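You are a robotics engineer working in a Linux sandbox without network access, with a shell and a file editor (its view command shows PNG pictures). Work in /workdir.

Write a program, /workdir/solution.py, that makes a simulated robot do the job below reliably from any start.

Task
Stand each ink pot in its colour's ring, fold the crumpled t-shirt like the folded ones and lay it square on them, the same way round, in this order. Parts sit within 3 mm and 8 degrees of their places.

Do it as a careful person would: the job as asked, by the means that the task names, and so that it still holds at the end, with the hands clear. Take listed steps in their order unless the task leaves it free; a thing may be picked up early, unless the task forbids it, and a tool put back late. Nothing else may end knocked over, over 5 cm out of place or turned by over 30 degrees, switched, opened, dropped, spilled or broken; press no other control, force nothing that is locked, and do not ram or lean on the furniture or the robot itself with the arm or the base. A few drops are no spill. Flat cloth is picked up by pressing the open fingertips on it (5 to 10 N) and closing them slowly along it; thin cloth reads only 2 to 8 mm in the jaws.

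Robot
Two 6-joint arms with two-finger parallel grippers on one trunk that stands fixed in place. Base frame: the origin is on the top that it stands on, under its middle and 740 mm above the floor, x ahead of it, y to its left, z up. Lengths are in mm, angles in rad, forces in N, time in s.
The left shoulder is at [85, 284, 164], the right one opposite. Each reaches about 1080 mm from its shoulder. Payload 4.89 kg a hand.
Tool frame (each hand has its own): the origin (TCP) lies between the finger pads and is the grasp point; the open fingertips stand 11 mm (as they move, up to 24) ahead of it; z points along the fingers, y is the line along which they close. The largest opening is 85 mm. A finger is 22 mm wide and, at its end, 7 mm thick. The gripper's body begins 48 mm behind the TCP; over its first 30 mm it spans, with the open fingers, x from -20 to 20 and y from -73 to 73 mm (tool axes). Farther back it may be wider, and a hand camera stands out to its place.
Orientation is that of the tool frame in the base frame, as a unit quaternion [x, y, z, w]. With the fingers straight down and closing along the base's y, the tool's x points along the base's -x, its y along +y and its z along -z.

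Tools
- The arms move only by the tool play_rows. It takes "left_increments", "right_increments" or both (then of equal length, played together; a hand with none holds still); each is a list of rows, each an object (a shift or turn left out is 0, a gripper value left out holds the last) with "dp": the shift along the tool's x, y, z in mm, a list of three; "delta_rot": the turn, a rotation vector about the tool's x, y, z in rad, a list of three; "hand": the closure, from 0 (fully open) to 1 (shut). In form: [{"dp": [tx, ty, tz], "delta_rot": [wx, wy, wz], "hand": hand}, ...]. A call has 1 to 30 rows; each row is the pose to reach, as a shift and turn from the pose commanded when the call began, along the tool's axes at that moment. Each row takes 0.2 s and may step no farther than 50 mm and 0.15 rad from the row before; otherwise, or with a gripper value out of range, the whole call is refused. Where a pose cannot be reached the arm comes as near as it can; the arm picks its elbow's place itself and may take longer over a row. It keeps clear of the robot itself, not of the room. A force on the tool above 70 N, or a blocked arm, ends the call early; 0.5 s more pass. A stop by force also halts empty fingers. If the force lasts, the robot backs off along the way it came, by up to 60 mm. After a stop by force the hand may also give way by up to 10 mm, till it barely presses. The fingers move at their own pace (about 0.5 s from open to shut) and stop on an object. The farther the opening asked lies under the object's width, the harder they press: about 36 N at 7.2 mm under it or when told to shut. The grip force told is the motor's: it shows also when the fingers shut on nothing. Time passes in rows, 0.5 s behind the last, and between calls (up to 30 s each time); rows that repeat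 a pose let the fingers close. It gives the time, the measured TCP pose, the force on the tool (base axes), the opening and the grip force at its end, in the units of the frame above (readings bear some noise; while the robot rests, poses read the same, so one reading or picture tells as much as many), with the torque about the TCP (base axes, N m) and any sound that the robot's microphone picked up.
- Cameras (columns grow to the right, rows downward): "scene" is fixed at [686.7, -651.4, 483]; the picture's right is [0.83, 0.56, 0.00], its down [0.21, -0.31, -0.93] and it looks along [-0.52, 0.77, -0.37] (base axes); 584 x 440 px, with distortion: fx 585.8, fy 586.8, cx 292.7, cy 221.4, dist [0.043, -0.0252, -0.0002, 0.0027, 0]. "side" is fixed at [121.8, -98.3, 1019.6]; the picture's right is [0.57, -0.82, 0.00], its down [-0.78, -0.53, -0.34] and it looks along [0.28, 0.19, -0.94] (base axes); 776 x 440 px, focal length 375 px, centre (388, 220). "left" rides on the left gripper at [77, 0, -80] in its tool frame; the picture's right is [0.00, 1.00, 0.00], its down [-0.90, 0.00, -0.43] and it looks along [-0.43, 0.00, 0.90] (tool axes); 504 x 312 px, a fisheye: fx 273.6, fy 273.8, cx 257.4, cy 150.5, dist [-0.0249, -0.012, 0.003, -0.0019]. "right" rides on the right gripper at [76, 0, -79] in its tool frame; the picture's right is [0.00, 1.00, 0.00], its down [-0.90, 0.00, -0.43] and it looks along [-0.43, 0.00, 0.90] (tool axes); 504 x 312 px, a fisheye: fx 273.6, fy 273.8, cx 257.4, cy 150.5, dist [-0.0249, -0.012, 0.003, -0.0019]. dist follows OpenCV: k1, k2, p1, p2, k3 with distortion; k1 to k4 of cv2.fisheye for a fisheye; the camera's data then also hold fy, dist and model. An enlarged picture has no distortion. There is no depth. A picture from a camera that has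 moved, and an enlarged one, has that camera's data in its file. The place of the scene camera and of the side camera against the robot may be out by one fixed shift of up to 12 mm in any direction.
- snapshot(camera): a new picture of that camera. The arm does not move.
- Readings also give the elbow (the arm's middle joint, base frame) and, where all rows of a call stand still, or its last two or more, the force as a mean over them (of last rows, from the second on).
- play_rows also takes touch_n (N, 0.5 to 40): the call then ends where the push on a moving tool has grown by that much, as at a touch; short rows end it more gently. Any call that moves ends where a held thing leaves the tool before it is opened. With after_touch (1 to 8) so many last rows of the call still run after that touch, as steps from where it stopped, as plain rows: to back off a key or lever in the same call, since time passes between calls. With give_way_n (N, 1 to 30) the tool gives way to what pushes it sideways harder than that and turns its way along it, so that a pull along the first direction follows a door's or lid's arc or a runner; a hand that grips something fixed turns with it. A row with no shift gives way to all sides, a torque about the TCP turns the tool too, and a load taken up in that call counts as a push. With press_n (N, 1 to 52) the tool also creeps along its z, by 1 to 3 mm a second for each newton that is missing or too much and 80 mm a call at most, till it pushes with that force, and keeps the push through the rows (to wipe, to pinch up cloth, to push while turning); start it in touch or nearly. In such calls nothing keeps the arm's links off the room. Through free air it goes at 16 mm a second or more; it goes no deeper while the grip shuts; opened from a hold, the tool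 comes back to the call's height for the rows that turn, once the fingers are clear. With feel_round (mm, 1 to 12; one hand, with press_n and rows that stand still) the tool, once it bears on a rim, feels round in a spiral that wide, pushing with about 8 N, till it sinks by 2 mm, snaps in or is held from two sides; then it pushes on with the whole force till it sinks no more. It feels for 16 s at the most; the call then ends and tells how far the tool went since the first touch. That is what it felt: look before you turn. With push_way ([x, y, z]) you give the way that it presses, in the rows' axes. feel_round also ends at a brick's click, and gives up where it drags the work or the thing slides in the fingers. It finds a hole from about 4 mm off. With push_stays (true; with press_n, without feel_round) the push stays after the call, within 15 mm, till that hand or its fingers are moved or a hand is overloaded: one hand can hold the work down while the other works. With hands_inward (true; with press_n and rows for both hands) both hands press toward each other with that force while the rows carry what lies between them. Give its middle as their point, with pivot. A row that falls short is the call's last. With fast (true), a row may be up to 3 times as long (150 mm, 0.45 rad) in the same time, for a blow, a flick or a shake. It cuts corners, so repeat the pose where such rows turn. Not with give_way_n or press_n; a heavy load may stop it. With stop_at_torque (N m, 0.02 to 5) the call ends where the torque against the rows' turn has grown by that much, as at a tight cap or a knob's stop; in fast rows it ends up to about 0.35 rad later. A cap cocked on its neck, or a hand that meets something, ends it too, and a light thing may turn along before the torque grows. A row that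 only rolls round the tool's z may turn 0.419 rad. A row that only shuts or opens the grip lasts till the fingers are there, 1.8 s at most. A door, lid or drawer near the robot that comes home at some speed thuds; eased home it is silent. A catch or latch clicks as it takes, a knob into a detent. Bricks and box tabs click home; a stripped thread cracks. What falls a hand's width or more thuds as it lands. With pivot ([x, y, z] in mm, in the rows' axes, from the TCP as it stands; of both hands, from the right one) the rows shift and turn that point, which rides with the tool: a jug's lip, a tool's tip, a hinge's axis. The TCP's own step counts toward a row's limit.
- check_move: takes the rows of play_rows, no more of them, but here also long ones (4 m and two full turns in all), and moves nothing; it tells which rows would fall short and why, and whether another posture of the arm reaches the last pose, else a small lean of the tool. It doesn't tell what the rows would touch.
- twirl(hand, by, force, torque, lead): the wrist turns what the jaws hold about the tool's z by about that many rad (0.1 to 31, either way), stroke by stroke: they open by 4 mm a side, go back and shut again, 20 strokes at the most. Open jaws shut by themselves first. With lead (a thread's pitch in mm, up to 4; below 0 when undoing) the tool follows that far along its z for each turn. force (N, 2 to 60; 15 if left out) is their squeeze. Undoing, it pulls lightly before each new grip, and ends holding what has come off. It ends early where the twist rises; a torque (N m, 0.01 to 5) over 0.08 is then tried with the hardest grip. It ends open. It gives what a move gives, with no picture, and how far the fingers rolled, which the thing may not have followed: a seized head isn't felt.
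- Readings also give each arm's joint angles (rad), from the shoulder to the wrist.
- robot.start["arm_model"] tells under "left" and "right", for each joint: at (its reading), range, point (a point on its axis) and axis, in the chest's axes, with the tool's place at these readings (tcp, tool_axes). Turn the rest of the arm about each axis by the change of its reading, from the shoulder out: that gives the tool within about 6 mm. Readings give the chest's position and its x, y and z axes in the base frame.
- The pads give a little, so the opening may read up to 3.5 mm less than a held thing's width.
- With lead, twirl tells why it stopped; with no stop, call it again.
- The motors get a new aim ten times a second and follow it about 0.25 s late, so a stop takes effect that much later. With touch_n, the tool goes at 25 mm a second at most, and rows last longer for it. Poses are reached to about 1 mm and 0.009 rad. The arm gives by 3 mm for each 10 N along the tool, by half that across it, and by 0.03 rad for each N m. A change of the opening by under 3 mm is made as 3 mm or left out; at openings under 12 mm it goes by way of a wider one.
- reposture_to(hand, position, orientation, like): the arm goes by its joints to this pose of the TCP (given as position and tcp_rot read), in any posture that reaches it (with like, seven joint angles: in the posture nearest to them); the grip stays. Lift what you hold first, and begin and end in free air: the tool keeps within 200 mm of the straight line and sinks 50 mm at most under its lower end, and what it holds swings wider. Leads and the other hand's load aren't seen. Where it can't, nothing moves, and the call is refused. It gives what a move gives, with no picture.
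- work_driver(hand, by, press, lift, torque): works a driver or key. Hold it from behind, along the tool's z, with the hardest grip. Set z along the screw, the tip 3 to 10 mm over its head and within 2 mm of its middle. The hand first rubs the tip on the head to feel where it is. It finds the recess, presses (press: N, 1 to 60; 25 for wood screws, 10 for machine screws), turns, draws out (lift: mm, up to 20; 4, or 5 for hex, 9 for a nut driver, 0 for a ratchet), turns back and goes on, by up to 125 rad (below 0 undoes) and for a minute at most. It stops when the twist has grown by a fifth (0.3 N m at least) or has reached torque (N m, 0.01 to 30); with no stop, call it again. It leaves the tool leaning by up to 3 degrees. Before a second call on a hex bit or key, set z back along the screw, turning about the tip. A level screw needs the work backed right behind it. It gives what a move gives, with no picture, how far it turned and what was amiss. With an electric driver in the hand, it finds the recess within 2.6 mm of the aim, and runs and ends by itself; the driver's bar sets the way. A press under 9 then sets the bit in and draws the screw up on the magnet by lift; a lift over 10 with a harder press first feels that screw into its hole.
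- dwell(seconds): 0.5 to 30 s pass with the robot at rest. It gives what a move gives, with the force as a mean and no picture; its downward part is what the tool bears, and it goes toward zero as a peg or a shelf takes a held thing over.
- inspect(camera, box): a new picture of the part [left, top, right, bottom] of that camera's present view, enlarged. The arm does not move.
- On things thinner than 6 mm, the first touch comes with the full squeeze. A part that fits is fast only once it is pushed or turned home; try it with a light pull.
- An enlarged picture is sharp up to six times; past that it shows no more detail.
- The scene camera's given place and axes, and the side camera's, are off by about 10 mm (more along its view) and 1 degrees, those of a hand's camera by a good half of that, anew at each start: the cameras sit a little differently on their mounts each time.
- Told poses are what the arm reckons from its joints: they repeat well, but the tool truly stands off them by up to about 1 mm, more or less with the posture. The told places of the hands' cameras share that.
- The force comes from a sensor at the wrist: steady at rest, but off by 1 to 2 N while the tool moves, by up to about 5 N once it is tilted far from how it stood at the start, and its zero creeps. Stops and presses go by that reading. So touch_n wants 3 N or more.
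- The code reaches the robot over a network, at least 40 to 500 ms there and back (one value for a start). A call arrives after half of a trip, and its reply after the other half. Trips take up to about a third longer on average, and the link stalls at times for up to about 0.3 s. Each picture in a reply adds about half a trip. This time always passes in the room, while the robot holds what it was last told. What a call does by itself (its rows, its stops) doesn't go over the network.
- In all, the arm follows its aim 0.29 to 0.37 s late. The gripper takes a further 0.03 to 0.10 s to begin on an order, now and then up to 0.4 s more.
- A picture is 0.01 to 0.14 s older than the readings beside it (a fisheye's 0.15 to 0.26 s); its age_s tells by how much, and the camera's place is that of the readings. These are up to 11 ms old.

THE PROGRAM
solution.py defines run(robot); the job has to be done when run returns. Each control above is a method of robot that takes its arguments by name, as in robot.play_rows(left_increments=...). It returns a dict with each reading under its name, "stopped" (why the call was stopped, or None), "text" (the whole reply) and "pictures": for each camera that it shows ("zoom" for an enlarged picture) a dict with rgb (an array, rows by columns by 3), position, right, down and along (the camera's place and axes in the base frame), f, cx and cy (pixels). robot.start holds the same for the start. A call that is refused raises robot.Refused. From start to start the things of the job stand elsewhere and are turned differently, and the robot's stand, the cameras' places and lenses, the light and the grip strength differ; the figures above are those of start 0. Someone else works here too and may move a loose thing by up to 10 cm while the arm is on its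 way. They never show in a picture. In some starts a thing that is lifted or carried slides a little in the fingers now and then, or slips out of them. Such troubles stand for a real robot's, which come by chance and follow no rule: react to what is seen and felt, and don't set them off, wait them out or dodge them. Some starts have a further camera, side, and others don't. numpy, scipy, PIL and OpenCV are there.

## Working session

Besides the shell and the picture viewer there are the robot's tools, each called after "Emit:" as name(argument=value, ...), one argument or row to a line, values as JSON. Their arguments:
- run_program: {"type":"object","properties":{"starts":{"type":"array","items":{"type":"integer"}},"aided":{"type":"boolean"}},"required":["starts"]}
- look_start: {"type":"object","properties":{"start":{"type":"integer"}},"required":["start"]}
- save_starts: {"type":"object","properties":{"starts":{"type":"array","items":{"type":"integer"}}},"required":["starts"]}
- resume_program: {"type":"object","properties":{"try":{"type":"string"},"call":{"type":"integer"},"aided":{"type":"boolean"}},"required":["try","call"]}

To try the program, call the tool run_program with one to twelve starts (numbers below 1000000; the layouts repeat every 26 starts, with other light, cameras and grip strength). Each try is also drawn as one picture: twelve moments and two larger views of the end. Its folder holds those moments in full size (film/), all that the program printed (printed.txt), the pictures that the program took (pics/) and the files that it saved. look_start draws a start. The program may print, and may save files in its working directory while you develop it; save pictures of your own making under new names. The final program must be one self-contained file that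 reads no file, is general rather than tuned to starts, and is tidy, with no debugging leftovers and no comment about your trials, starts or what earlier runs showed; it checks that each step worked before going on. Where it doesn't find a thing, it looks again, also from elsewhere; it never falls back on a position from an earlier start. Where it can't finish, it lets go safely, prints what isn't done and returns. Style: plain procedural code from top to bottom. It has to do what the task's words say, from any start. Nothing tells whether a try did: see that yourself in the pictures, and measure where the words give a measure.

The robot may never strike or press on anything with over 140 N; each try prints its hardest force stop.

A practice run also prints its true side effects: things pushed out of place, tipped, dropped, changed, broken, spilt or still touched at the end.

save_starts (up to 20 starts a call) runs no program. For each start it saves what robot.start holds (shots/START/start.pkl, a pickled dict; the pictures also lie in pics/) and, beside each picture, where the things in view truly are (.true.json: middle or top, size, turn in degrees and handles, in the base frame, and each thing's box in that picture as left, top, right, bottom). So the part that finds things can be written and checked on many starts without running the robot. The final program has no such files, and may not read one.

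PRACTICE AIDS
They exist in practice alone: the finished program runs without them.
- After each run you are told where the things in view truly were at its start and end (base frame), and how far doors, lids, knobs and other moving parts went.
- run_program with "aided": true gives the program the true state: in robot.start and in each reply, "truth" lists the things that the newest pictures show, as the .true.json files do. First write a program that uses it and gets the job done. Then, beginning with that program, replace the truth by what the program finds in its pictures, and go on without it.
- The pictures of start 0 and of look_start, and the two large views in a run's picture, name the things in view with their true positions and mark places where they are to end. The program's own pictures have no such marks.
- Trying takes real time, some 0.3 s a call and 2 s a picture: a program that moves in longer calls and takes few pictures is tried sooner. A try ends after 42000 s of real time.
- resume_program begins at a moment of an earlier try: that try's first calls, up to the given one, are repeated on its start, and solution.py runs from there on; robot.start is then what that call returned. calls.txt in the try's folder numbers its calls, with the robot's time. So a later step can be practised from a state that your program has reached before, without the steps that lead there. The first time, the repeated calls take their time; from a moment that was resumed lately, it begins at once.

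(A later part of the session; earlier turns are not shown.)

Emit:
run_program(
  starts=[27,53,79,105],
  aided=true,
)

```text
start 27: the program ran to its end; ended at 173 s after 84 calls; force stops 0; side effects: none; picture: runs/048_start27/film.png
truly, at the start (base frame, mm): red ink pot middle [381.0, 58.0, 25.0], turned 75.0 degrees; orange ink pot middle [442.0, -134.0, 25.0], turned -171.0 degrees; green ink pot middle [552.0, 36.0, 25.0], turned 86.0 degrees; teal ink pot middle [452.0, 34.0, 25.0], turned 47.0 degrees; black ink pot middle [499.0, -10.0, 25.0], turned 166.0 degrees; crumpled cream t-shirt middle [588.0, 244.0, 21.0], its own corners (two of the hem, then the upper outer ends) [[618.0, 215.0, 3.0], [639.0, 226.0, 2.0], [631.0, 330.0, 1.0], [629.0, 113.0, 2.0]], the middle of its top edge [561.0, 202.0, 1.0], 29% lying open; ink pot rack middle [284.0, -37.0, 10.0], turned 45.0 degrees
truly, at the end (base frame, mm): red ink pot middle [381.0, 58.0, 25.0], turned 75.0 degrees; orange ink pot middle [442.0, -134.0, 25.0], turned -171.0 degrees; green ink pot middle [552.0, 36.0, 25.0], turned 86.0 degrees; teal ink pot middle [452.0, 34.0, 25.0], turned 47.0 degrees; black ink pot middle [499.0, -10.0, 25.0], turned 166.0 degrees; crumpled cream t-shirt middle [588.0, 244.0, 21.0], its own corners (two of the hem, then the upper outer ends) [[618.0, 215.0, 3.0], [639.0, 226.0, 2.0], [631.0, 330.0, 1.0], [629.0, 113.0, 2.0]], the middle of its top edge [561.0, 202.0, 1.0], 29% lying open; folded cream t-shirt middle [835.0, 540.0, 31.0], turned 49.0 degrees; folded cream t-shirt middle [823.0, 544.0, 10.0], turned 45.0 degrees

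start 53: the program ran to its end; ended at 155 s after 84 calls; force stops 0; side effects: none; picture: runs/048_start53/film.png
truly, at the start (base frame, mm): red ink pot middle [381.0, 58.0, 25.0], turned 75.0 degrees; orange ink pot middle [442.0, -134.0, 25.0], turned -171.0 degrees; green ink pot middle [552.0, 36.0, 25.0], turned 86.0 degrees; teal ink pot middle [452.0, 34.0, 25.0], turned 47.0 degrees; black ink pot middle [499.0, -10.0, 25.0], turned 166.0 degrees; crumpled cream t-shirt middle [588.0, 244.0, 21.0], its own corners (two of the hem, then the upper outer ends) [[618.0, 215.0, 3.0], [639.0, 226.0, 2.0], [631.0, 330.0, 1.0], [629.0, 113.0, 2.0]], the middle of its top edge [561.0, 202.0, 1.0], 29% lying open; folded cream t-shirt middle [832.0, 532.0, 31.0], turned 46.0 degrees; folded cream t-shirt middle [822.0, 536.0, 10.0], turned 44.0 degrees
truly, at the end (base frame, mm): red ink pot middle [381.0, 58.0, 25.0], turned 75.0 degrees; orange ink pot middle [442.0, -134.0, 25.0], turned -171.0 degrees; green ink pot middle [552.0, 36.0, 25.0], turned 86.0 degrees; teal ink pot middle [452.0, 34.0, 25.0], turned 47.0 degrees; black ink pot middle [499.0, -10.0, 25.0], turned 166.0 degrees; crumpled cream t-shirt middle [588.0, 244.0, 21.0], its own corners (two of the hem, then the upper outer ends) [[618.0, 215.0, 3.0], [639.0, 226.0, 2.0], [631.0, 330.0, 1.0], [629.0, 113.0, 2.0]], the middle of its top edge [561.0, 202.0, 1.0], 29% lying open; folded cream t-shirt middle [833.0, 537.0, 31.0], turned 49.0 degrees; folded cream t-shirt middle [819.0, 540.0, 10.0], turned 46.0 degrees

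start 79: the program ran to its end; ended at 155 s after 84 calls; force stops 0; side effects: none; picture: runs/048_start79/film.png
truly, at the start (base frame, mm): red ink pot middle [381.0, 58.0, 25.0], turned 75.0 degrees; orange ink pot middle [442.0, -134.0, 25.0], turned -171.0 degrees; green ink pot middle [552.0, 36.0, 25.0], turned 86.0 degrees; teal ink pot middle [452.0, 34.0, 25.0], turned 47.0 degrees; black ink pot middle [499.0, -10.0, 25.0], turned 166.0 degrees; crumpled cream t-shirt middle [588.0, 244.0, 21.0], its own corners (two of the hem, then the upper outer ends) [[618.0, 215.0, 3.0], [639.0, 226.0, 2.0], [631.0, 330.0, 1.0], [629.0, 113.0, 2.0]], the middle of its top edge [561.0, 202.0, 1.0], 29% lying open; folded cream t-shirt middle [832.0, 532.0, 31.0], turned 46.0 degrees; folded cream t-shirt middle [822.0, 537.0, 10.0], turned 44.0 degrees; ink pot rack middle [284.0, -37.0, 10.0], turned 45.0 degrees
truly, at the end (base frame, mm): red ink pot middle [381.0, 58.0, 25.0], turned 75.0 degrees; orange ink pot middle [442.0, -134.0, 25.0], turned -171.0 degrees; green ink pot middle [552.0, 36.0, 25.0], turned 86.0 degrees; teal ink pot middle [452.0, 34.0, 25.0], turned 47.0 degrees; black ink pot middle [499.0, -10.0, 25.0], turned 166.0 degrees; crumpled cream t-shirt middle [588.0, 244.0, 21.0], its own corners (two of the hem, then the upper outer ends) [[618.0, 215.0, 3.0], [639.0, 226.0, 2.0], [631.0, 330.0, 1.0], [629.0, 113.0, 2.0]], the middle of its top edge [561.0, 202.0, 1.0], 29% lying open; folded cream t-shirt middle [831.0, 543.0, 31.0], turned 60.0 degrees; folded cream t-shirt middle [815.0, 542.0, 10.0], turned 57.0 degrees

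start 105: the program ran to its end; ended at 180 s after 84 calls; force stops 0; side effects: none; picture: runs/048_start105/film.png
truly, at the start (base frame, mm): red ink pot middle [381.0, 58.0, 25.0], turned 75.0 degrees; orange ink pot middle [442.0, -134.0, 25.0], turned -171.0 degrees; green ink pot middle [552.0, 36.0, 25.0], turned 86.0 degrees; teal ink pot middle [452.0, 34.0, 25.0], turned 47.0 degrees; black ink pot middle [499.0, -10.0, 25.0], turned 166.0 degrees; crumpled cream t-shirt middle [588.0, 244.0, 21.0], its own corners (two of the hem, then the upper outer ends) [[618.0, 215.0, 3.0], [639.0, 226.0, 2.0], [631.0, 330.0, 1.0], [629.0, 113.0, 2.0]], the middle of its top edge [561.0, 202.0, 1.0], 29% lying open; folded cream t-shirt middle [832.0, 532.0, 31.0], turned 46.0 degrees; folded cream t-shirt middle [822.0, 537.0, 10.0], turned 44.0 degrees; ink pot rack middle [284.0, -37.0, 10.0], turned 45.0 degrees
truly, at the end (base frame, mm): red ink pot middle [381.0, 58.0, 25.0], turned 75.0 degrees; orange ink pot middle [442.0, -134.0, 25.0], turned -171.0 degrees; green ink pot middle [552.0, 36.0, 25.0], turned 86.0 degrees; teal ink pot middle [452.0, 34.0, 25.0], turned 47.0 degrees; black ink pot middle [499.0, -10.0, 25.0], turned 166.0 degrees; crumpled cream t-shirt middle [588.0, 244.0, 21.0], its own corners (two of the hem, then the upper outer ends) [[618.0, 215.0, 3.0], [639.0, 226.0, 2.0], [631.0, 330.0, 1.0], [629.0, 113.0, 2.0]], the middle of its top edge [561.0, 202.0, 1.0], 29% lying open; folded cream t-shirt middle [836.0, 534.0, 31.0], turned 45.0 degrees; folded cream t-shirt middle [826.0, 539.0, 10.0], turned 42.0 degrees
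```

```bash
cd /workdir; for s in 27 53 79 105; do echo == $s; grep "RES\|unseen" runs/048_start$s/log.txt | cut -c5-170; done
```

```text
== 27
46 8 7 -1 top [-0.0, -107.5, 1.0] low [0.0, -107.5, 0.0] slip -0.0 offset [9.9, 4.2] [2.7, 3.8, 6.9]
46 8 7 1 top [-0.7, 109.6, -1.0] low [-0.7, 109.6, -1.0] slip 0.0 offset [9.9, 4.2] [-5.0, -2.6, 7.9]
20 8 7 -1 top [0.7, -108.2, 2.0] low [-0.7, -109.6, 2.0] slip -1.4 offset [11.3, 5.7] [2.2, 3.8, 6.9]
20 8 7 1 top [0.0, 108.9, 0.0] low [-0.0, 108.9, 1.0] slip 0.0 offset [11.3, 5.7] [-5.1, -2.8, 9.1]
46 16 7 -1 top [-0.0, -107.5, 1.0] low [-0.7, -108.2, 0.0] slip -0.7 offset [12.0, 6.4] [3.1, 6.2, 16.6]
46 16 7 1 top [0.0, 108.9, -1.0] low [0.0, 108.9, -1.0] slip 0.0 offset [12.0, 6.4] [-6.7, -5.0, 15.5]
46 4.5 7 -1 top [-1.4, -106.1, 1.0] low [-1.4, -107.5, 2.0] slip -1.4 offset [12.0, 7.8] [0.3, 3.2, 3.5]
46 4.5 7 1 top [-1.4, 107.5, -2.0] low [-0.7, 109.6, -3.0] slip -2.1 offset [11.3, 5.7] [-2.4, -0.8, 3.7]
62 8 7 -1 top [-0.7, -108.2, 0.0] low [0.0, -108.9, 0.0] slip -0.7 offset [10.6, 6.4] [2.2, 5.0, 7.7]
62 8 7 1 top [2.1, 108.2, 0.0] low [1.4, 108.9, 0.0] slip -0.7 offset [11.3, 5.7] [-5.0, -2.2, 8.0]
46 8 16 -1 top [-2.1, -106.8, 2.0] low [-1.4, -107.5, 1.0] slip -0.7 offset [10.6, 6.4] [2.1, 4.5, 7.8]
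46 8 16 1 top [0.0, 108.9, 0.0] low [-0.7, 109.6, 0.0] slip -0.7 offset [11.3, 5.7] [-5.1, -1.6, 8.7]
== 53
20 8 7 -1 top [-2.1, -108.2, 2.0] low [-3.5, -109.6, 2.0] slip -1.4 offset [11.3, 5.7] [4.7, 4.4, 8.5]
20 8 7 1 top [1.4, 108.9, 1.0] low [0.7, 108.2, 1.0] slip 0.7 offset [12.0, 6.4] [-2.6, -4.2, 7.6]
46 16 7 -1 top [-0.7, -108.2, 0.0] low [0.0, -108.9, 0.0] slip -0.7 offset [11.3, 7.1] [7.3, 7.0, 16.3]
46 16 7 1 top [0.7, 109.6, 0.0] low [-0.7, 109.6, -1.0] slip 0.0 offset [12.7, 7.1] [-4.9, -5.5, 16.9]
46 4.5 7 -1 top [-2.1, -108.2, 1.0] low [-0.7, -109.6, 2.0] slip -1.4 offset [11.3, 8.5] [3.0, 3.3, 4.6]
46 4.5 7 1 top [-0.7, 108.2, -1.0] low [-1.4, 108.9, -1.0] slip -0.7 offset [12.0, 7.8] [-1.5, -2.1, 4.2]
62 8 7 -1 top [0.0, -108.9, 1.0] low [0.0, -108.9, 0.0] slip 0.0 offset [12.0, 7.8] [3.8, 3.3, 7.7]
62 8 7 1 top [0.7, 109.6, -1.0] low [0.7, 109.6, 0.0] slip 0.0 offset [12.0, 7.8] [-3.2, -2.9, 7.9]
46 8 16 -1 top [0.7, -108.2, 0.0] low [0.7, -108.2, 0.0] slip -0.0 offset [12.0, 7.8] [5.0, 4.1, 7.2]
46 8 16 1 top [-0.7, 109.6, 1.0] low [-1.4, 108.9, 0.0] slip 0.7 offset [12.7, 8.5] [-2.4, -2.9, 7.5]
46 8 7 -1 top [0.0, -108.9, 0.0] low [0.0, -108.9, 0.0] slip -0.0 offset [12.7, 8.5] [4.2, 3.5, 7.6]
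46 8 7 1 top [0.0, 108.9, -1.0] low [0.7, 109.6, -1.0] slip -0.7 offset [12.0, 7.8] [-2.3, -2.9, 7.9]
== 79
46 16 7 -1 top [-9.9, -106.1, 9.0] low [-10.6, -115.3, 9.0] slip -9.2 offset [11.3, 12.7] [4.7, 3.2, 16.2]
46 16 7 1 top [0.7, 108.2, 0.0] low [0.7, 109.6, -1.0] slip -1.4 offset [11.3, 11.3] [-6.5, -6.9, 17.0]
46 4.5 7 -1 top [-3.5, -105.4, 4.0] low [-2.1, -105.4, 4.0] slip -0.0 offset [9.9, 11.3] [2.2, 1.2, 4.6]
46 4.5 7 1 top [0.7, 108.2, -1.0] low [0.0, 107.5, 0.0] slip 0.7 offset [10.6, 12.0] [-0.3, -3.0, 4.9]
62 8 7 -1 top [0.0, -108.9, 0.0] low [0.7, -108.2, 0.0] slip 0.7 offset [9.9, 11.3] [4.6, 2.3, 7.8]
62 8 7 1 top [1.4, 108.9, 1.0] low [0.7, 108.2, 0.0] slip 0.7 offset [10.6, 12.0] [-2.0, -4.2, 9.0]
46 8 16 -1 top [0.0, -108.9, 0.0] low [0.0, -108.9, 0.0] slip -0.0 offset [10.6, 12.0] [3.3, 0.7, 7.1]
46 8 16 1 top [0.7, 109.6, -1.0] low [0.7, 109.6, 0.0] slip 0.0 offset [10.6, 12.0] [-2.4, -3.1, 8.6]
46 8 7 -1 top [0.0, -108.9, 1.0] low [-0.0, -108.9, 0.0] slip -0.0 offset [10.6, 12.0] [3.3, 1.0, 6.6]
46 8 7 1 top [0.7, 109.6, -1.0] low [1.4, 108.9, -1.0] slip 0.7 offset [9.9, 12.7] [-2.2, -4.0, 8.1]
20 8 7 -1 top [0.0, -107.5, 2.0] low [-0.0, -107.5, 2.0] slip 0.0 offset [9.9, 12.7] [3.3, 2.2, 8.2]
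20 8 7 1 top [0.7, 108.2, 0.0] low [0.0, 108.9, 0.0] slip -0.7 offset [10.6, 12.0] [-2.8, -2.8, 8.0]
== 105
46 4.5 7 -1 top [-0.7, -106.8, 0.0] low [0.0, -107.5, -1.0] slip -0.7 offset [9.9, 4.2] [3.2, 2.6, 4.1]
46 4.5 7 1 top [-1.4, 107.5, -3.0] low [-1.4, 110.3, -3.0] slip -2.8 offset [9.9, 1.4] [-1.5, -0.7, 4.9]
62 8 7 -1 top [1.4, -108.9, 0.0] low [0.7, -108.2, 0.0] slip 0.7 offset [10.6, 0.7] [4.2, 4.0, 8.0]
62 8 7 1 top [0.0, 108.9, 0.0] low [0.0, 108.9, 0.0] slip 0.0 offset [10.6, 0.7] [-3.1, -1.7, 9.2]
46 8 16 -1 top [-0.0, -107.5, 1.0] low [0.7, -109.6, 1.0] slip -2.1 offset [9.9, 2.8] [3.9, 4.5, 7.3]
46 8 16 1 top [0.7, 108.2, 0.0] low [0.0, 108.9, 0.0] slip -0.7 offset [10.6, 2.1] [-2.1, -1.7, 7.6]
46 8 7 -1 top [-0.0, -107.5, 0.0] low [0.7, -108.2, 0.0] slip -0.7 offset [9.9, 2.8] [4.5, 4.1, 7.6]
46 8 7 1 top [0.7, 108.2, -1.0] low [0.7, 109.6, 0.0] slip -1.4 offset [9.9, 1.4] [-2.1, -1.9, 7.8]
20 8 7 -1 top [-0.7, -108.2, 1.0] low [-1.4, -108.9, 1.0] slip -0.7 offset [10.6, 2.1] [3.6, 4.5, 7.9]
20 8 7 1 top [0.7, 109.6, 1.0] low [1.4, 108.9, 0.0] slip 0.7 offset [9.9, 2.8] [-2.1, -2.0, 8.5]
46 16 7 -1 top [0.7, -108.2, 0.0] low [0.0, -108.9, 1.0] slip -0.7 offset [10.6, 3.5] [6.1, 5.9, 15.8]
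46 16 7 1 top [0.0, 108.9, 0.0] low [0.0, 108.9, -1.0] slip 0.0 offset [10.6, 3.5] [-4.3, -3.6, 15.9]
```

```bash
cd /workdir; ls; ls src dev; wc -l src/*; cat src/75_pile.py
```

```text
__pycache__
dev
pics
runs
shots
solution.py
src
src_bak_0140
src_bak_0250
src_bak_0800
src_bak_1025
src_bak_1341
src_bak_1640
src_bak_1724
src_bak_2115
src_bak_2250
src_old
start0
view
dev:
b1.py
b32.py
b35.py
b36.py
b37.py
b38.py
b39.py
b40.py
balls.npy
base0.py
brief.sh
brute.py
build.sh
cam0.py
caps.py
devlib.py
devlib_old.py
e1.py
e2.py
e3.py
ends.py
ends2.py
env.py
fake.py
fake_old.py
fitballs.py
fl.sh
g1.py
heap.npy
hits.py
kin.py
kin0.py
m.py
mont.py
o.py
opt1.py
places.py
plan0.py
probe_gen.py
probe_run.py
probes.pkl
r33.py
r34.py
release.sh
release41.py
release42.py
resume.py
show.sh
stages.py
stages2.py
strip.py
t1.py
t2.py
t_bal.py
t_cast.py
t_hue.py
t_hue2.py
t_mask.py
t_pots.py
t_ring.py
t_survey.py
tops.py
x1.py
x2.py
x3.py
x4.py
x44.py
x45.py
x46.py
x48.py
x5.py
x6.py
x7.py
x8.py

src:
00_head.py
10_motion.py
20_arm.py
25_plan.py
30_see.py
40_room.py
50_pots.py
60_cloth.py
70_tracks.py
75_pile.py
80_shirt.py
90_run.py
     9 src/00_head.py
   135 src/10_motion.py
    96 src/20_arm.py
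   248 src/25_plan.py
   214 src/30_see.py
   120 src/40_room.py
   497 src/50_pots.py
   182 src/60_cloth.py
   185 src/70_tracks.py
    98 src/75_pile.py
   219 src/80_shirt.py
    31 src/90_run.py
  2034 total


# ---------------------------------------------------------------- the pile; one that only one hand can reach is drawn near and pushed back

PILE_TOP = 42.


def look_at_pile(near):
    """The pile's frame and half sides. It and the rack are then kept clear of."""
    tag('pile')  # DEV
    for attempt in range(3):
        patch = look_at_cloth(near, outward('left', near) + 45 * attempt, 165 + 50 * attempt, PILE_TOP - 4, keep_off=[])
        near, half = find_pile(patch)
        if patch['area'] > 0.88 * 4 * half.prod() and patch['plain'] > 0.9:
            STATE['blocks'] = [(STATE['rack'], RACK_HALF, POT_TOP + SEAT), (near, half, PILE_TOP)]
            return near, half
    raise GiveUp('the pile is not to be seen clearly')


def facing(pile, spot):
    """The pile's frame, turned by quarter turns till u points most nearly to this spot."""
    return frame(pile, pile[2] + 90 * np.round(wrap(heading(spot[:2] - pile[:2]) - pile[2]) / 90))


def berth_of(pile, half):
    """Where both hands can lay the shirt on the pile: at its own place, or straight on from there toward the robot, short of the rack."""
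    lane = facing(pile, FOOT[far_hand(pile)])
    for u in np.arange(0, 800, 5) if far_reach(pile) > 1150 else ():
        if far_reach(place(lane, u, 0)) < 1040 or outside(place(lane, u + half[1], 0), STATE['rack'], RACK_HALF) < 95:
            return frame(place(lane, u, 0), pile[2])
    return pile


def sliding(frames, u, z, turns, pitches):
    """A hand, and its poses with the fingertips at (u, 0, z) in each of these frames, leaning along u as little as the arm allows."""
    hand, options = other_hand(far_hand(frames[0])), []
    STATE['blocks'] = STATE['blocks'][:1]
    for turn in turns:
        for flip, sign in ((0, 1), (180, -1)):
            for first in pitches:
                for last in pitches:
                    poses = [tip_pose(place(F, u, 0, z), down(F[2] + turn + flip, sign * pitch))
                             for F, pitch in zip(frames, np.linspace(first, last, len(frames)))]
                    room = room_alone(hand, *zip(*poses, raised(poses[0], 70), raised(poses[-1], 70))).min()
                    options.append((crowding(room) + abs(turn) / 5 + abs(first - pitches[0]) + abs(last - pitches[0]), room, poses))
    cost, room, poses = min(options, key=lambda option: option[0])
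    log('sliding', hand, cost, room, [np.r_[p, 57 * R[:, 2], 57 * R[2, 0]] for p, R in (poses[0], poses[-1])])  # DEV
    if room < TIGHT:
        raise GiveUp('the pile is out of reach')
    return hand, poses


def fetch_pile(pile, half, berth):
    """Press the shut fingertips lightly on the pile, ahead of its middle so that it trails straight, and draw it to its berth."""
    for _ in range(3):
        tag('fetch')  # DEV
        away = heading(pile[:2] - berth[:2])
        hand, poses = sliding(np.linspace(frame(pile, away), frame(berth, away), 8), DRAW_AT - half[1], PILE_TOP, (0, 15, -15, 30, -30), (20, 30, 38, 45, 52, 58))
        travel_alone(hand, raised(poses[0], 50), opening=0)
        if move({hand: [raised(poses[0], -14)]}, 14, touch_n=5):
            play({hand: [pose(hand)] * 10}, press_n=DRAW_PRESS, push_way=(-pose(hand)[1][2]).tolist())
            depth = pose(hand)[0][2] - poses[0][0][2]
            extra = dict(press_n=DRAW_PRESS, push_way=(-pose(hand)[1][2]).tolist()) if KEEP else {}  # DEV
            move({hand: [raised(pose_, depth) for pose_ in poses[1:]]}, 16, **extra)
        move({hand: [raised(pose(hand), 70)]})
        pile, half = look_at_pile(berth if distance(pile, berth) < 200 else place(frame(berth, away), 40, 0))
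        log('FETCHED', pile, 'for', berth); dev_piles()  # DEV
        if local(frame(berth, away), pile)[0] < 30:
            return pile, half
    raise GiveUp('the pile could not be drawn within reach of both hands')


def see_stack(near):
    """The frame of the pile with the shirt on it, to within quarter turns."""
    return find_pile(look_at_cloth(near, near[2], 190, PILE_TOP + 4, keep_off=[]))[0]


def push_pile_back(pile, half, home):
    """Push the pile back to its place with both fingertips against the foot of its near side."""
    for _ in range(4):
        tag('return')  # DEV
        if distance(pile, home) < 30:
            return
        start = facing(pile, home)
        end = frame(home, start[2] + wrap(4 * (home[2] - start[2])) / 4)
        frames = np.vstack([frame(place(start, -25, 0), start[2]), np.linspace(start, end, 8)])
        hand, poses = sliding(frames, -half[1] - 12, 2, (0,), (35, 28, 42, 48))
        poses = [(p + 13 * R[:, 2], R) for p, R in poses]                     # open fingers are shorter than shut ones
        travel_alone(hand, raised(poses[0], 80), opening=OPENING)
        if not move({hand: poses[:1]}, 14, touch_n=5):
            move({hand: poses[1:]}, [7] + [14] * 7)
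            pile = frame(pile[:2] + (pose(hand)[0] - poses[1][0])[:2], end[2])
        p, R = pose(hand)
        move({hand: [(p - at(20 * direction(end[2]), -3), R), (p - at(20 * direction(end[2]), -90), R)]}, 25)
        pile = see_stack(pile)
        log('RETURNED', pile, 'for', home); dev_piles()  # DEV
    if distance(pile, home) > 45:
        raise GiveUp('the pile could not be pushed back to its place')
```

```bash
cd /workdir; cat src/00_head.py src/10_motion.py src/90_run.py src/80_shirt.py
```

```text
"""Stand each ink pot in its colour's ring, then fold the t-shirt and lay it on the pile.

Everything is found with the hands' cameras. The heap is lifted by its sleeves and swung down, laid flat on its face by its hem,
folded in from both sides and in half, and turned over onto the pile. Lengths are in mm, headings and tilts in degrees."""
import cv2
import numpy as np
from scipy import ndimage, optimize, spatial
from scipy.spatial.transform import Rotation


# ---------------------------------------------------------------- poses and motion

HANDS = ('left', 'right')
UP = np.array([0., 0., 1.])
OPENING = 85.                        # mm between the pads when fully open
TIP = 24.                            # shut fingertips stand this far ahead of the TCP
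STATE = {}                           # the robot, its last readings, and what has been found out about the room


class GiveUp(Exception):
    """The job cannot go on."""


def unit(v):
    v = np.asarray(v, float)
    return v / max(np.linalg.norm(v), 1e-9)


def distance(a, b):
    """Distance as seen from above."""
    return float(np.hypot(a[0] - b[0], a[1] - b[1]))


def heading(v):
    return np.degrees(np.arctan2(v[1], v[0]))


def direction(degrees):
    return np.stack([np.cos(np.radians(degrees)), np.sin(np.radians(degrees))], -1)


def wrap(degrees):
    return (degrees + 180) % 360 - 180


def at(xy, z):
    return np.array([xy[0], xy[1], z], float)


def frame(origin, angle):
    """A flat frame: u runs along the heading `angle`, v to its left."""
    return np.r_[np.asarray(origin, float)[:2], angle]


def place(F, u, v, z=0.):
    u, v, z = np.broadcast_arrays(u, v, z)
    c, s = direction(F[2])
    return np.stack([F[0] + c * u - s * v, F[1] + s * u + c * v, z], -1).astype(float)


def local(F, points):
    c, s = direction(F[2])
    return (np.asarray(points, float)[..., :2] - F[:2]) @ np.array([[c, -s], [s, c]])


def spin(axis, degrees):
    return Rotation.from_rotvec(np.radians(degrees) * unit(axis)).as_matrix()


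def down(yaw, pitch=0., roll=0.):
    """Fingers down, the camera on the side opposite to `yaw`; pitch swings the fingers toward `yaw`, roll to its left."""
    return spin(UP, yaw) @ spin([0, 1, 0], -pitch) @ spin([1, 0, 0], roll) @ np.diag([-1., 1., -1.])


def angle_between(R1, R2):
    return float(np.arccos(np.clip((np.trace(R1.T @ R2) - 1) / 2, -1, 1)))


def between(a, b, t):
    turn = Rotation.from_matrix(a[1].T @ b[1]).as_rotvec()
    return a[0] + t * (b[0] - a[0]), a[1] @ Rotation.from_rotvec(t * turn).as_matrix()


def raised(pose_, height):
    return pose_[0] + height * UP, pose_[1]


def pose(hand):
    reading = STATE['reading']
    return np.array(reading[hand + '_position'], float), Rotation.from_quat(reading[hand + '_tcp_rot']).as_matrix()


def width(hand):
    return STATE['reading'][hand + '_width']


def play(paths, openings=None, **options):
    """Play rows (hand -> poses), with the jaws going to `openings` (hand -> mm, or a list with one entry a row).
    Returns why the hands did not get to the last row, or None."""
    count, scale = len(next(iter(paths.values()))), 3 if options.get('fast') else 1
    for first in range(0, count, 29):
        parts = {hand: path[first:first + 29] for hand, path in paths.items()}
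        # An arm that lags may have farther to go to the first row than a row allows.
        lags = any(np.linalg.norm(part[0][0] - pose(hand)[0]) > 49.5 * scale or angle_between(part[0][1], pose(hand)[1]) > 0.149 * scale
                   for hand, part in parts.items())
        arguments = {}
        for hand, part in parts.items():
            p0, R0 = pose(hand)
            gaps = (openings or {}).get(hand)
            rows = []
            for (p, R), gap in [(between((p0, R0), part[0], 0.5), None)] * lags + list(zip(part, gaps[first:] if isinstance(gaps, list) else [gaps] * count)):
                rows.append({'dp': (R0.T @ (p - p0)).tolist(), 'delta_rot': Rotation.from_matrix(R0.T @ R).as_rotvec().tolist()})
                if gap is not None:
                    rows[-1]['hand'] = float(np.clip(1 - gap / OPENING, 0, 1))
            arguments[hand + '_increments'] = rows
        STATE['reading'] = STATE['robot'].play_rows(**arguments, **options)
        log_call(parts, 0, options)  # DEV
        if STATE['reading']['stopped']:
            return STATE['reading']['stopped']
        ends = [(pose(hand), part[-1]) for hand, part in parts.items()]
        if any(np.linalg.norm(a[0] - b[0]) > 16 or angle_between(a[1], b[1]) > 0.08 for a, b in ends):
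            return 'the arm fell short'
    return None


def rows_through(routes, starts, step=48., turn=0.145):
    """Rows through waypoints (hand -> equally many poses), the hands in time with each other. step: mm a row, or one value a waypoint."""
    paths, now = {hand: [] for hand in routes}, dict(starts)
    for k, length in enumerate(np.broadcast_to(step, len(next(iter(routes.values()))))):
        count = int(np.ceil(max(max(np.linalg.norm(route[k][0] - now[hand][0]) / length, angle_between(now[hand][1], route[k][1]) / turn, 1)
                                for hand, route in routes.items())))
        for hand, route in routes.items():
            paths[hand] += [between(now[hand], route[k], (i + 1) / count) for i in range(count)]
            now[hand] = route[k]
    return paths


def move(routes, step=48., openings=None, **options):
    starts = {hand: pose(hand) for hand in routes}
    return play(rows_through(routes, starts, step, 0.43 if options.get('fast') else 0.145), openings, **options)


def jaws(hands, opening):
    return move({hand: [pose(hand)] for hand in hands}, openings={hand: opening for hand in hands})


# ---------------------------------------------------------------- the job

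def put_all_down():
    """Lower whatever the hands still hold till it bears, let go of it, and lift them clear."""
    holding = [hand for hand in HANDS if holds_cloth(hand) and STATE['reading'][hand + '_finger_force'] > 5]
    for hand in holding:
        p, R = pose(hand)
        move({hand: [(at(p, min(p[2], 110)), R), (at(p, GRIP_HEIGHT - 6), R)]}, touch_n=5)
    jaws(HANDS, 60)
    move({hand: [(at(pose(hand)[0], max(pose(hand)[0][2], LOOK_HEIGHT)), pose(hand)[1])] for hand in HANDS})


def run(robot):
    STATE.update({'robot': robot, 'reading': robot.start, 'walls': [(np.array([-1., 0.]), 235.)], 'blocks': [], 'edges': [],
                  'mount': {hand: np.zeros(6) for hand in HANDS}, 'gains': {}, 'looked again': False})
    note_truth(robot.start)  # DEV
    left_to_do = ['stand the ink pots in their rings', 'fold the t-shirt and lay it on the pile']
    try:
        pictures, rack, heap, pile = survey()
        patch = cloth_patch(pictures, heap, 10.)
        stand_pots(pictures, rack, np.vstack([patch['outline'][::8], patch['points'][::150]]) if patch else np.zeros((0, 2)))
        left_to_do.pop(0)
        if dev_skip('shirt'): return  # DEV
        fold_shirt(heap, pile)
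        print('Done: the ink pots stand in their rings, and the t-shirt lies folded on the pile.')
    except (GiveUp, robot.Refused, ValueError, IndexError) as reason:      # the last two: a picture held nothing to measure
        log('GAVE UP', str(reason))  # DEV
        print(f'Stopped: {reason}. Not done: {"; ".join(left_to_do)}.')
        put_all_down()


# ---------------------------------------------------------------- handling the shirt


def holds_cloth(hand):
    return width(hand) > 0.8


def pinch(tracks, patch, opening, thickness=0.8, folded=False):
    """Pinch the cloth's edge where the two tracks begin, unless it no longer lies as `patch` says. A hand that gets less than
    `thickness` tries again, deeper. Returns hand -> poses along the tracks, or None if the cloth is not held."""
    _, plan = plan_grips(tracks, folded=folded)
    log('plan', _, plan and {h: [np.r_[p, 57 * R[:2, 2]].round().astype(int).tolist() for p, R in (v[0], v[-1])] for h, v in plan.items()})  # DEV
    plan and why_room(rows_through(plan, {hand: poses[0] for hand, poses in plan.items()}))  # DEV
    if plan is None or room_of(plan) < TIGHT:
        raise GiveUp('the arms have no room to work the t-shirt where it lies')
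    grips = {hand: poses[0] for hand, poses in plan.items() if poses[0][0][2] < IDLE_HEIGHT}
    if travel({hand: raised(poses[0], 50 * (hand in grips)) for hand, poses in plan.items()}, 100, dict.fromkeys(HANDS, opening)):
        return None
    plan, watcher = {hand: plan[hand] for hand in grips}, min(grips)
    # After a fresh look that this check asked for, the look counts.
    STATE['looked again'] = not STATE['looked again'] and has_moved(watcher, patch, grips[watcher][0])
    if STATE['looked again']:
        return None
    if dev_skip('cloth'): raise GiveUp('DEV STOP')  # DEV
    for deeper in (0., 1.5):
        play({hand: [raised(grip, z - deeper) for z in (25, 10, 5, 0, 1.5)] for hand, grip in grips.items()}, {hand: [None] * 4 + [0] for hand in grips})
        grips = {hand: grip for hand, grip in grips.items() if width(hand) <= (0.8 if deeper else thickness)}
        if not grips:
            return plan
        move({hand: [raised(grip, 3), raised(grip, 30)] for hand, grip in grips.items()}, openings=dict.fromkeys(grips, opening + 8))
    let_go(opening)
    return None


def follow(plan, part, step=45., **options):
    """Carry the cloth along part of a plan. Returns whether the hands got there and still hold it."""
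    why = move({hand: poses[part] for hand, poses in plan.items()}, step, **options)
    return not why and all(holds_cloth(hand) for hand in plan)


def let_go(opening=38.):
    jaws(HANDS, opening)
    move({hand: [raised(pose(hand), 35)] for hand in HANDS})


def set_down():
    """After a mishap: lower whatever is still held onto the table, and let go of it."""
    for hand in filter(holds_cloth, HANDS):
        move({hand: [(at(pose(hand)[0], min(pose(hand)[0][2], 110)), pose(hand)[1])]}, 40)
    let_go()


def swing_down(patch, pinches, F):
    """Take the heap by its sleeves, and swing it down face down with the hem in the open."""
    plan = pinch(sleeve_tracks(pinches, F), patch, 48)
    if plan is None:
        return False
    swing = len(SWING) - 1
    done = follow(plan, slice(1, -swing))
    dev_scene('hang')  # DEV
    done = done and follow(plan, slice(-swing, None), 149, fast=True)
    let_go(45) if done else set_down()
    return done


def pass_sleeve(patch, pinches):
    """Draw the nearer sleeve to where the far hand can take it."""
    k = int(far_reach(pinches[1]) < far_reach(pinches[0]))
    plan = pinch(passing_tracks(pinches[k], 1 - 2 * k, passing_place(pinches[k])), patch, 48)
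    if plan is not None:
        let_go(45) if follow(plan, slice(1, None), 25) else set_down()


def lay_flat(patch, F, flat):
    plan = pinch(hem_tracks(hem_corners(patch, F), flat), patch, 34)
    if plan is None:
        return False
    done = follow(plan, slice(1, None))
    let_go(40) if done else set_down()
    return done


def pay_out(plan, opening):
    """Open the jaws and go on to the plan's end, so that the edge that stood between them is laid flat; then lift them."""
    jaws(HANDS, opening)
    move({hand: [poses[-1], raised(poses[-1], 35)] for hand, poses in plan.items()}, [18, 48])


def look_at_shirt(F, u):
    return look_at_cloth(place(F, u, 0), F[2], 255)


def lies_flat(patch, F, hem):
    """Whether the shirt shows its whole length, and its whole width below the sleeves."""
    q = local(F, patch['points'])
    edges = np.array([extent(q, 1, u) for u in hem + np.arange(40, 221, 30)])
    log('   flat? hem', hem, 'edges', edges.T, 'printed', print_area(patch))  # DEV
    return abs(hem + LENGTH) < 25 and abs(abs(edges) - BODY).max() < 22


def spread_shirt(heap, pile, half):
    """Turn the heap into a shirt that lies flat on its face. Returns its patch and its frame."""
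    for attempt in range(6):
        tag('heap')  # DEV
        patch = look_at_cloth(heap, outward('left', heap) + 45 * attempt, 255 if attempt else 190, 8.)
        heap, pinches = patch['points'].mean(0), find_sleeves(patch['outline'])
        if pinches is None:
            continue
        log('sleeves', pinches, [far_reach(pinch) for pinch in pinches]); dev_keep(patch=patch, pinches=pinches)  # DEV
        if min(map(far_reach, pinches)) > 1000:
            pass_sleeve(patch, pinches)
            continue
        if dev_skip('swing'): raise GiveUp('DEV STOP')  # DEV
        where, flat = choose_places(pinches, pile, half, PILE_TOP)
        dev_keep(swung=where, flat=flat, pile=pile, half=half)  # DEV
        if not swing_down(patch, pinches, where):
            continue
        for _ in range(5):
            tag('flat' if where is flat else 'swung')  # DEV
            patch = look_at_shirt(where, 0)
            heap = patch['points'].mean(0)
            if where is flat:
                F, hem = shirt_frame(patch, flat)
                if print_area(patch) > 300:
                    break
                if lies_flat(patch, F, hem):
                    return patch, F
            if lay_flat(patch, where, flat):
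                where = flat
    raise GiveUp('the t-shirt could not be spread out')


def fold_side(patch, F, side, line):
    """Fold one side in at `line` from the middle. Returns the new patch and frame."""
    tag('side')  # DEV
    for allowed in (20, 24, 28, 40):
        holds = side_holds(patch, F, side, line)
        log('holds', holds)  # DEV
        plan = pinch(side_tracks(F, side, holds, line), patch, 34)
        if plan is not None:
            pay_out(plan, 30) if follow(plan, slice(1, -1), 30) else set_down()
        patch = look_at_shirt(F, -LENGTH / 2)
        F, _ = shirt_frame(patch, F)
        if (side * local(F, patch['points'])[:, 1]).max() < line + allowed:
            return patch, F
    raise GiveUp('a side of the t-shirt could not be folded in')


def fold_in_half(patch, F, length):
    """Fold the hem up, so that this length is left. Returns the new patch."""
    tag('half')  # DEV
    for _ in range(4):
        F, _ = shirt_frame(patch, F)
        dev_keep(F=F, patch=patch)  # DEV
        q = local(F, patch['points'])
        vs = extent(q, 1, q[:, 0].min() + 35, 8)[::-1] - [16, -16]
        # Where a flap juts out past the hem, the jaws open wider so as to take the layers under it too.
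        corners = np.array([edge_at(q, 0, 0, v + np.arange(-9, 10, 3)) for v in vs])
        juts = np.clip(edge_at(q, 0, 0, np.arange(-20, 21, 5)) - corners, 0, 16).max()
        log('juts', juts, vs)  # DEV
        plan = pinch(half_tracks(F, list(zip(corners + juts / 2 + 1, vs)), length), patch, 44 + juts)
        done = plan is not None and follow(plan, slice(1, -1), 40)
        pay_out(plan, 26) if done else set_down()
        patch = look_at_cloth(place(F, -length / 2, 0), F[2], 170, 12.) if done else look_at_shirt(F, -LENGTH / 2)
        log('packet', local(F, patch['points']).min(0), local(F, patch['points']).max(0))  # DEV
        if np.ptp(local(F, patch['points'])[:, 0]) < length + 40:
            return patch, F
    raise GiveUp('the t-shirt could not be folded in half')


def lay_on_pile(patch, F, pile, half):
    tag('packet')  # DEV
    for _ in range(4):
        q = local(F, patch['points'])
        middle = extent(q, 1, q[:, 0].min() + 40, 20).mean()
        creases = [place(F, edge_at(q, 0, 0, middle + side * np.arange(HOLD - 25, HOLD + 6, 5)), middle + side * HOLD) for side in (1, -1)]
        dev_keep(F=F, patch=patch, creases=creases)  # DEV
        tracks = packet_tracks(frame_between(*creases), pile, half, PILE_TOP)
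        plan = pinch(tracks, patch, 48, 6, folded=True)
        if plan is not None:
            lowering = max(n for n, waypoint in enumerate(tracks[0]) if waypoint[2] > np.max(tracks, 1)[0, 2] - 1) + 1
            if follow(plan, slice(1, lowering), 30):
                STATE['reading'] = STATE['robot'].dwell(seconds=2.5)           # it must hang still before it touches the pile
                STATE['ncall'] += 1  # DEV
                if follow(plan, slice(lowering, -1), 30):
                    return pay_out(plan, 34)
            raise GiveUp('the folded t-shirt was lost on its way to the pile')
        patch = look_at_cloth(patch['points'].mean(0), F[2], 230, 12.)
    raise GiveUp('the folded t-shirt could not be picked up')


def fold_shirt(heap, pile):
    home, half = look_at_pile(pile)
    pile, berth = home, berth_of(home, half)
    log('home', home, 2 * half, 'berth', berth); dev_piles()  # DEV
    if len(STATE['calibrated']) == 1 and far_reach(heap) < 1000:
        match_camera(other_hand(STATE['calibrated'][0]), heap)
    patch, F = spread_shirt(heap, berth, half)
    try:
        if berth is not home:
            home, half = look_at_pile(home)
            pile = berth
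            pile, half = fetch_pile(home, half, berth_of(home, half))
        for side in (1, -1):
            patch, F = fold_side(patch, F, side, half[1])
        pile, half = look_at_pile(pile)
        patch, F = fold_in_half(patch, F, 2 * half[0] + 4)
        lay_on_pile(patch, F, pile, half)
        tag('end')  # DEV
        q = local(pile, look_at_cloth(pile, pile[2], 175, PILE_TOP + 14, keep_off=[])['points'])
        log('end', q.min(0), q.max(0), half); dev_end(pile)  # DEV
        if (abs(q) - half).max() > 29:
            raise GiveUp('the folded t-shirt does not lie square on the pile')
    finally:
        if far_reach(home) > 1150:
            put_all_down()
            push_pile_back(pile, half, home)
```

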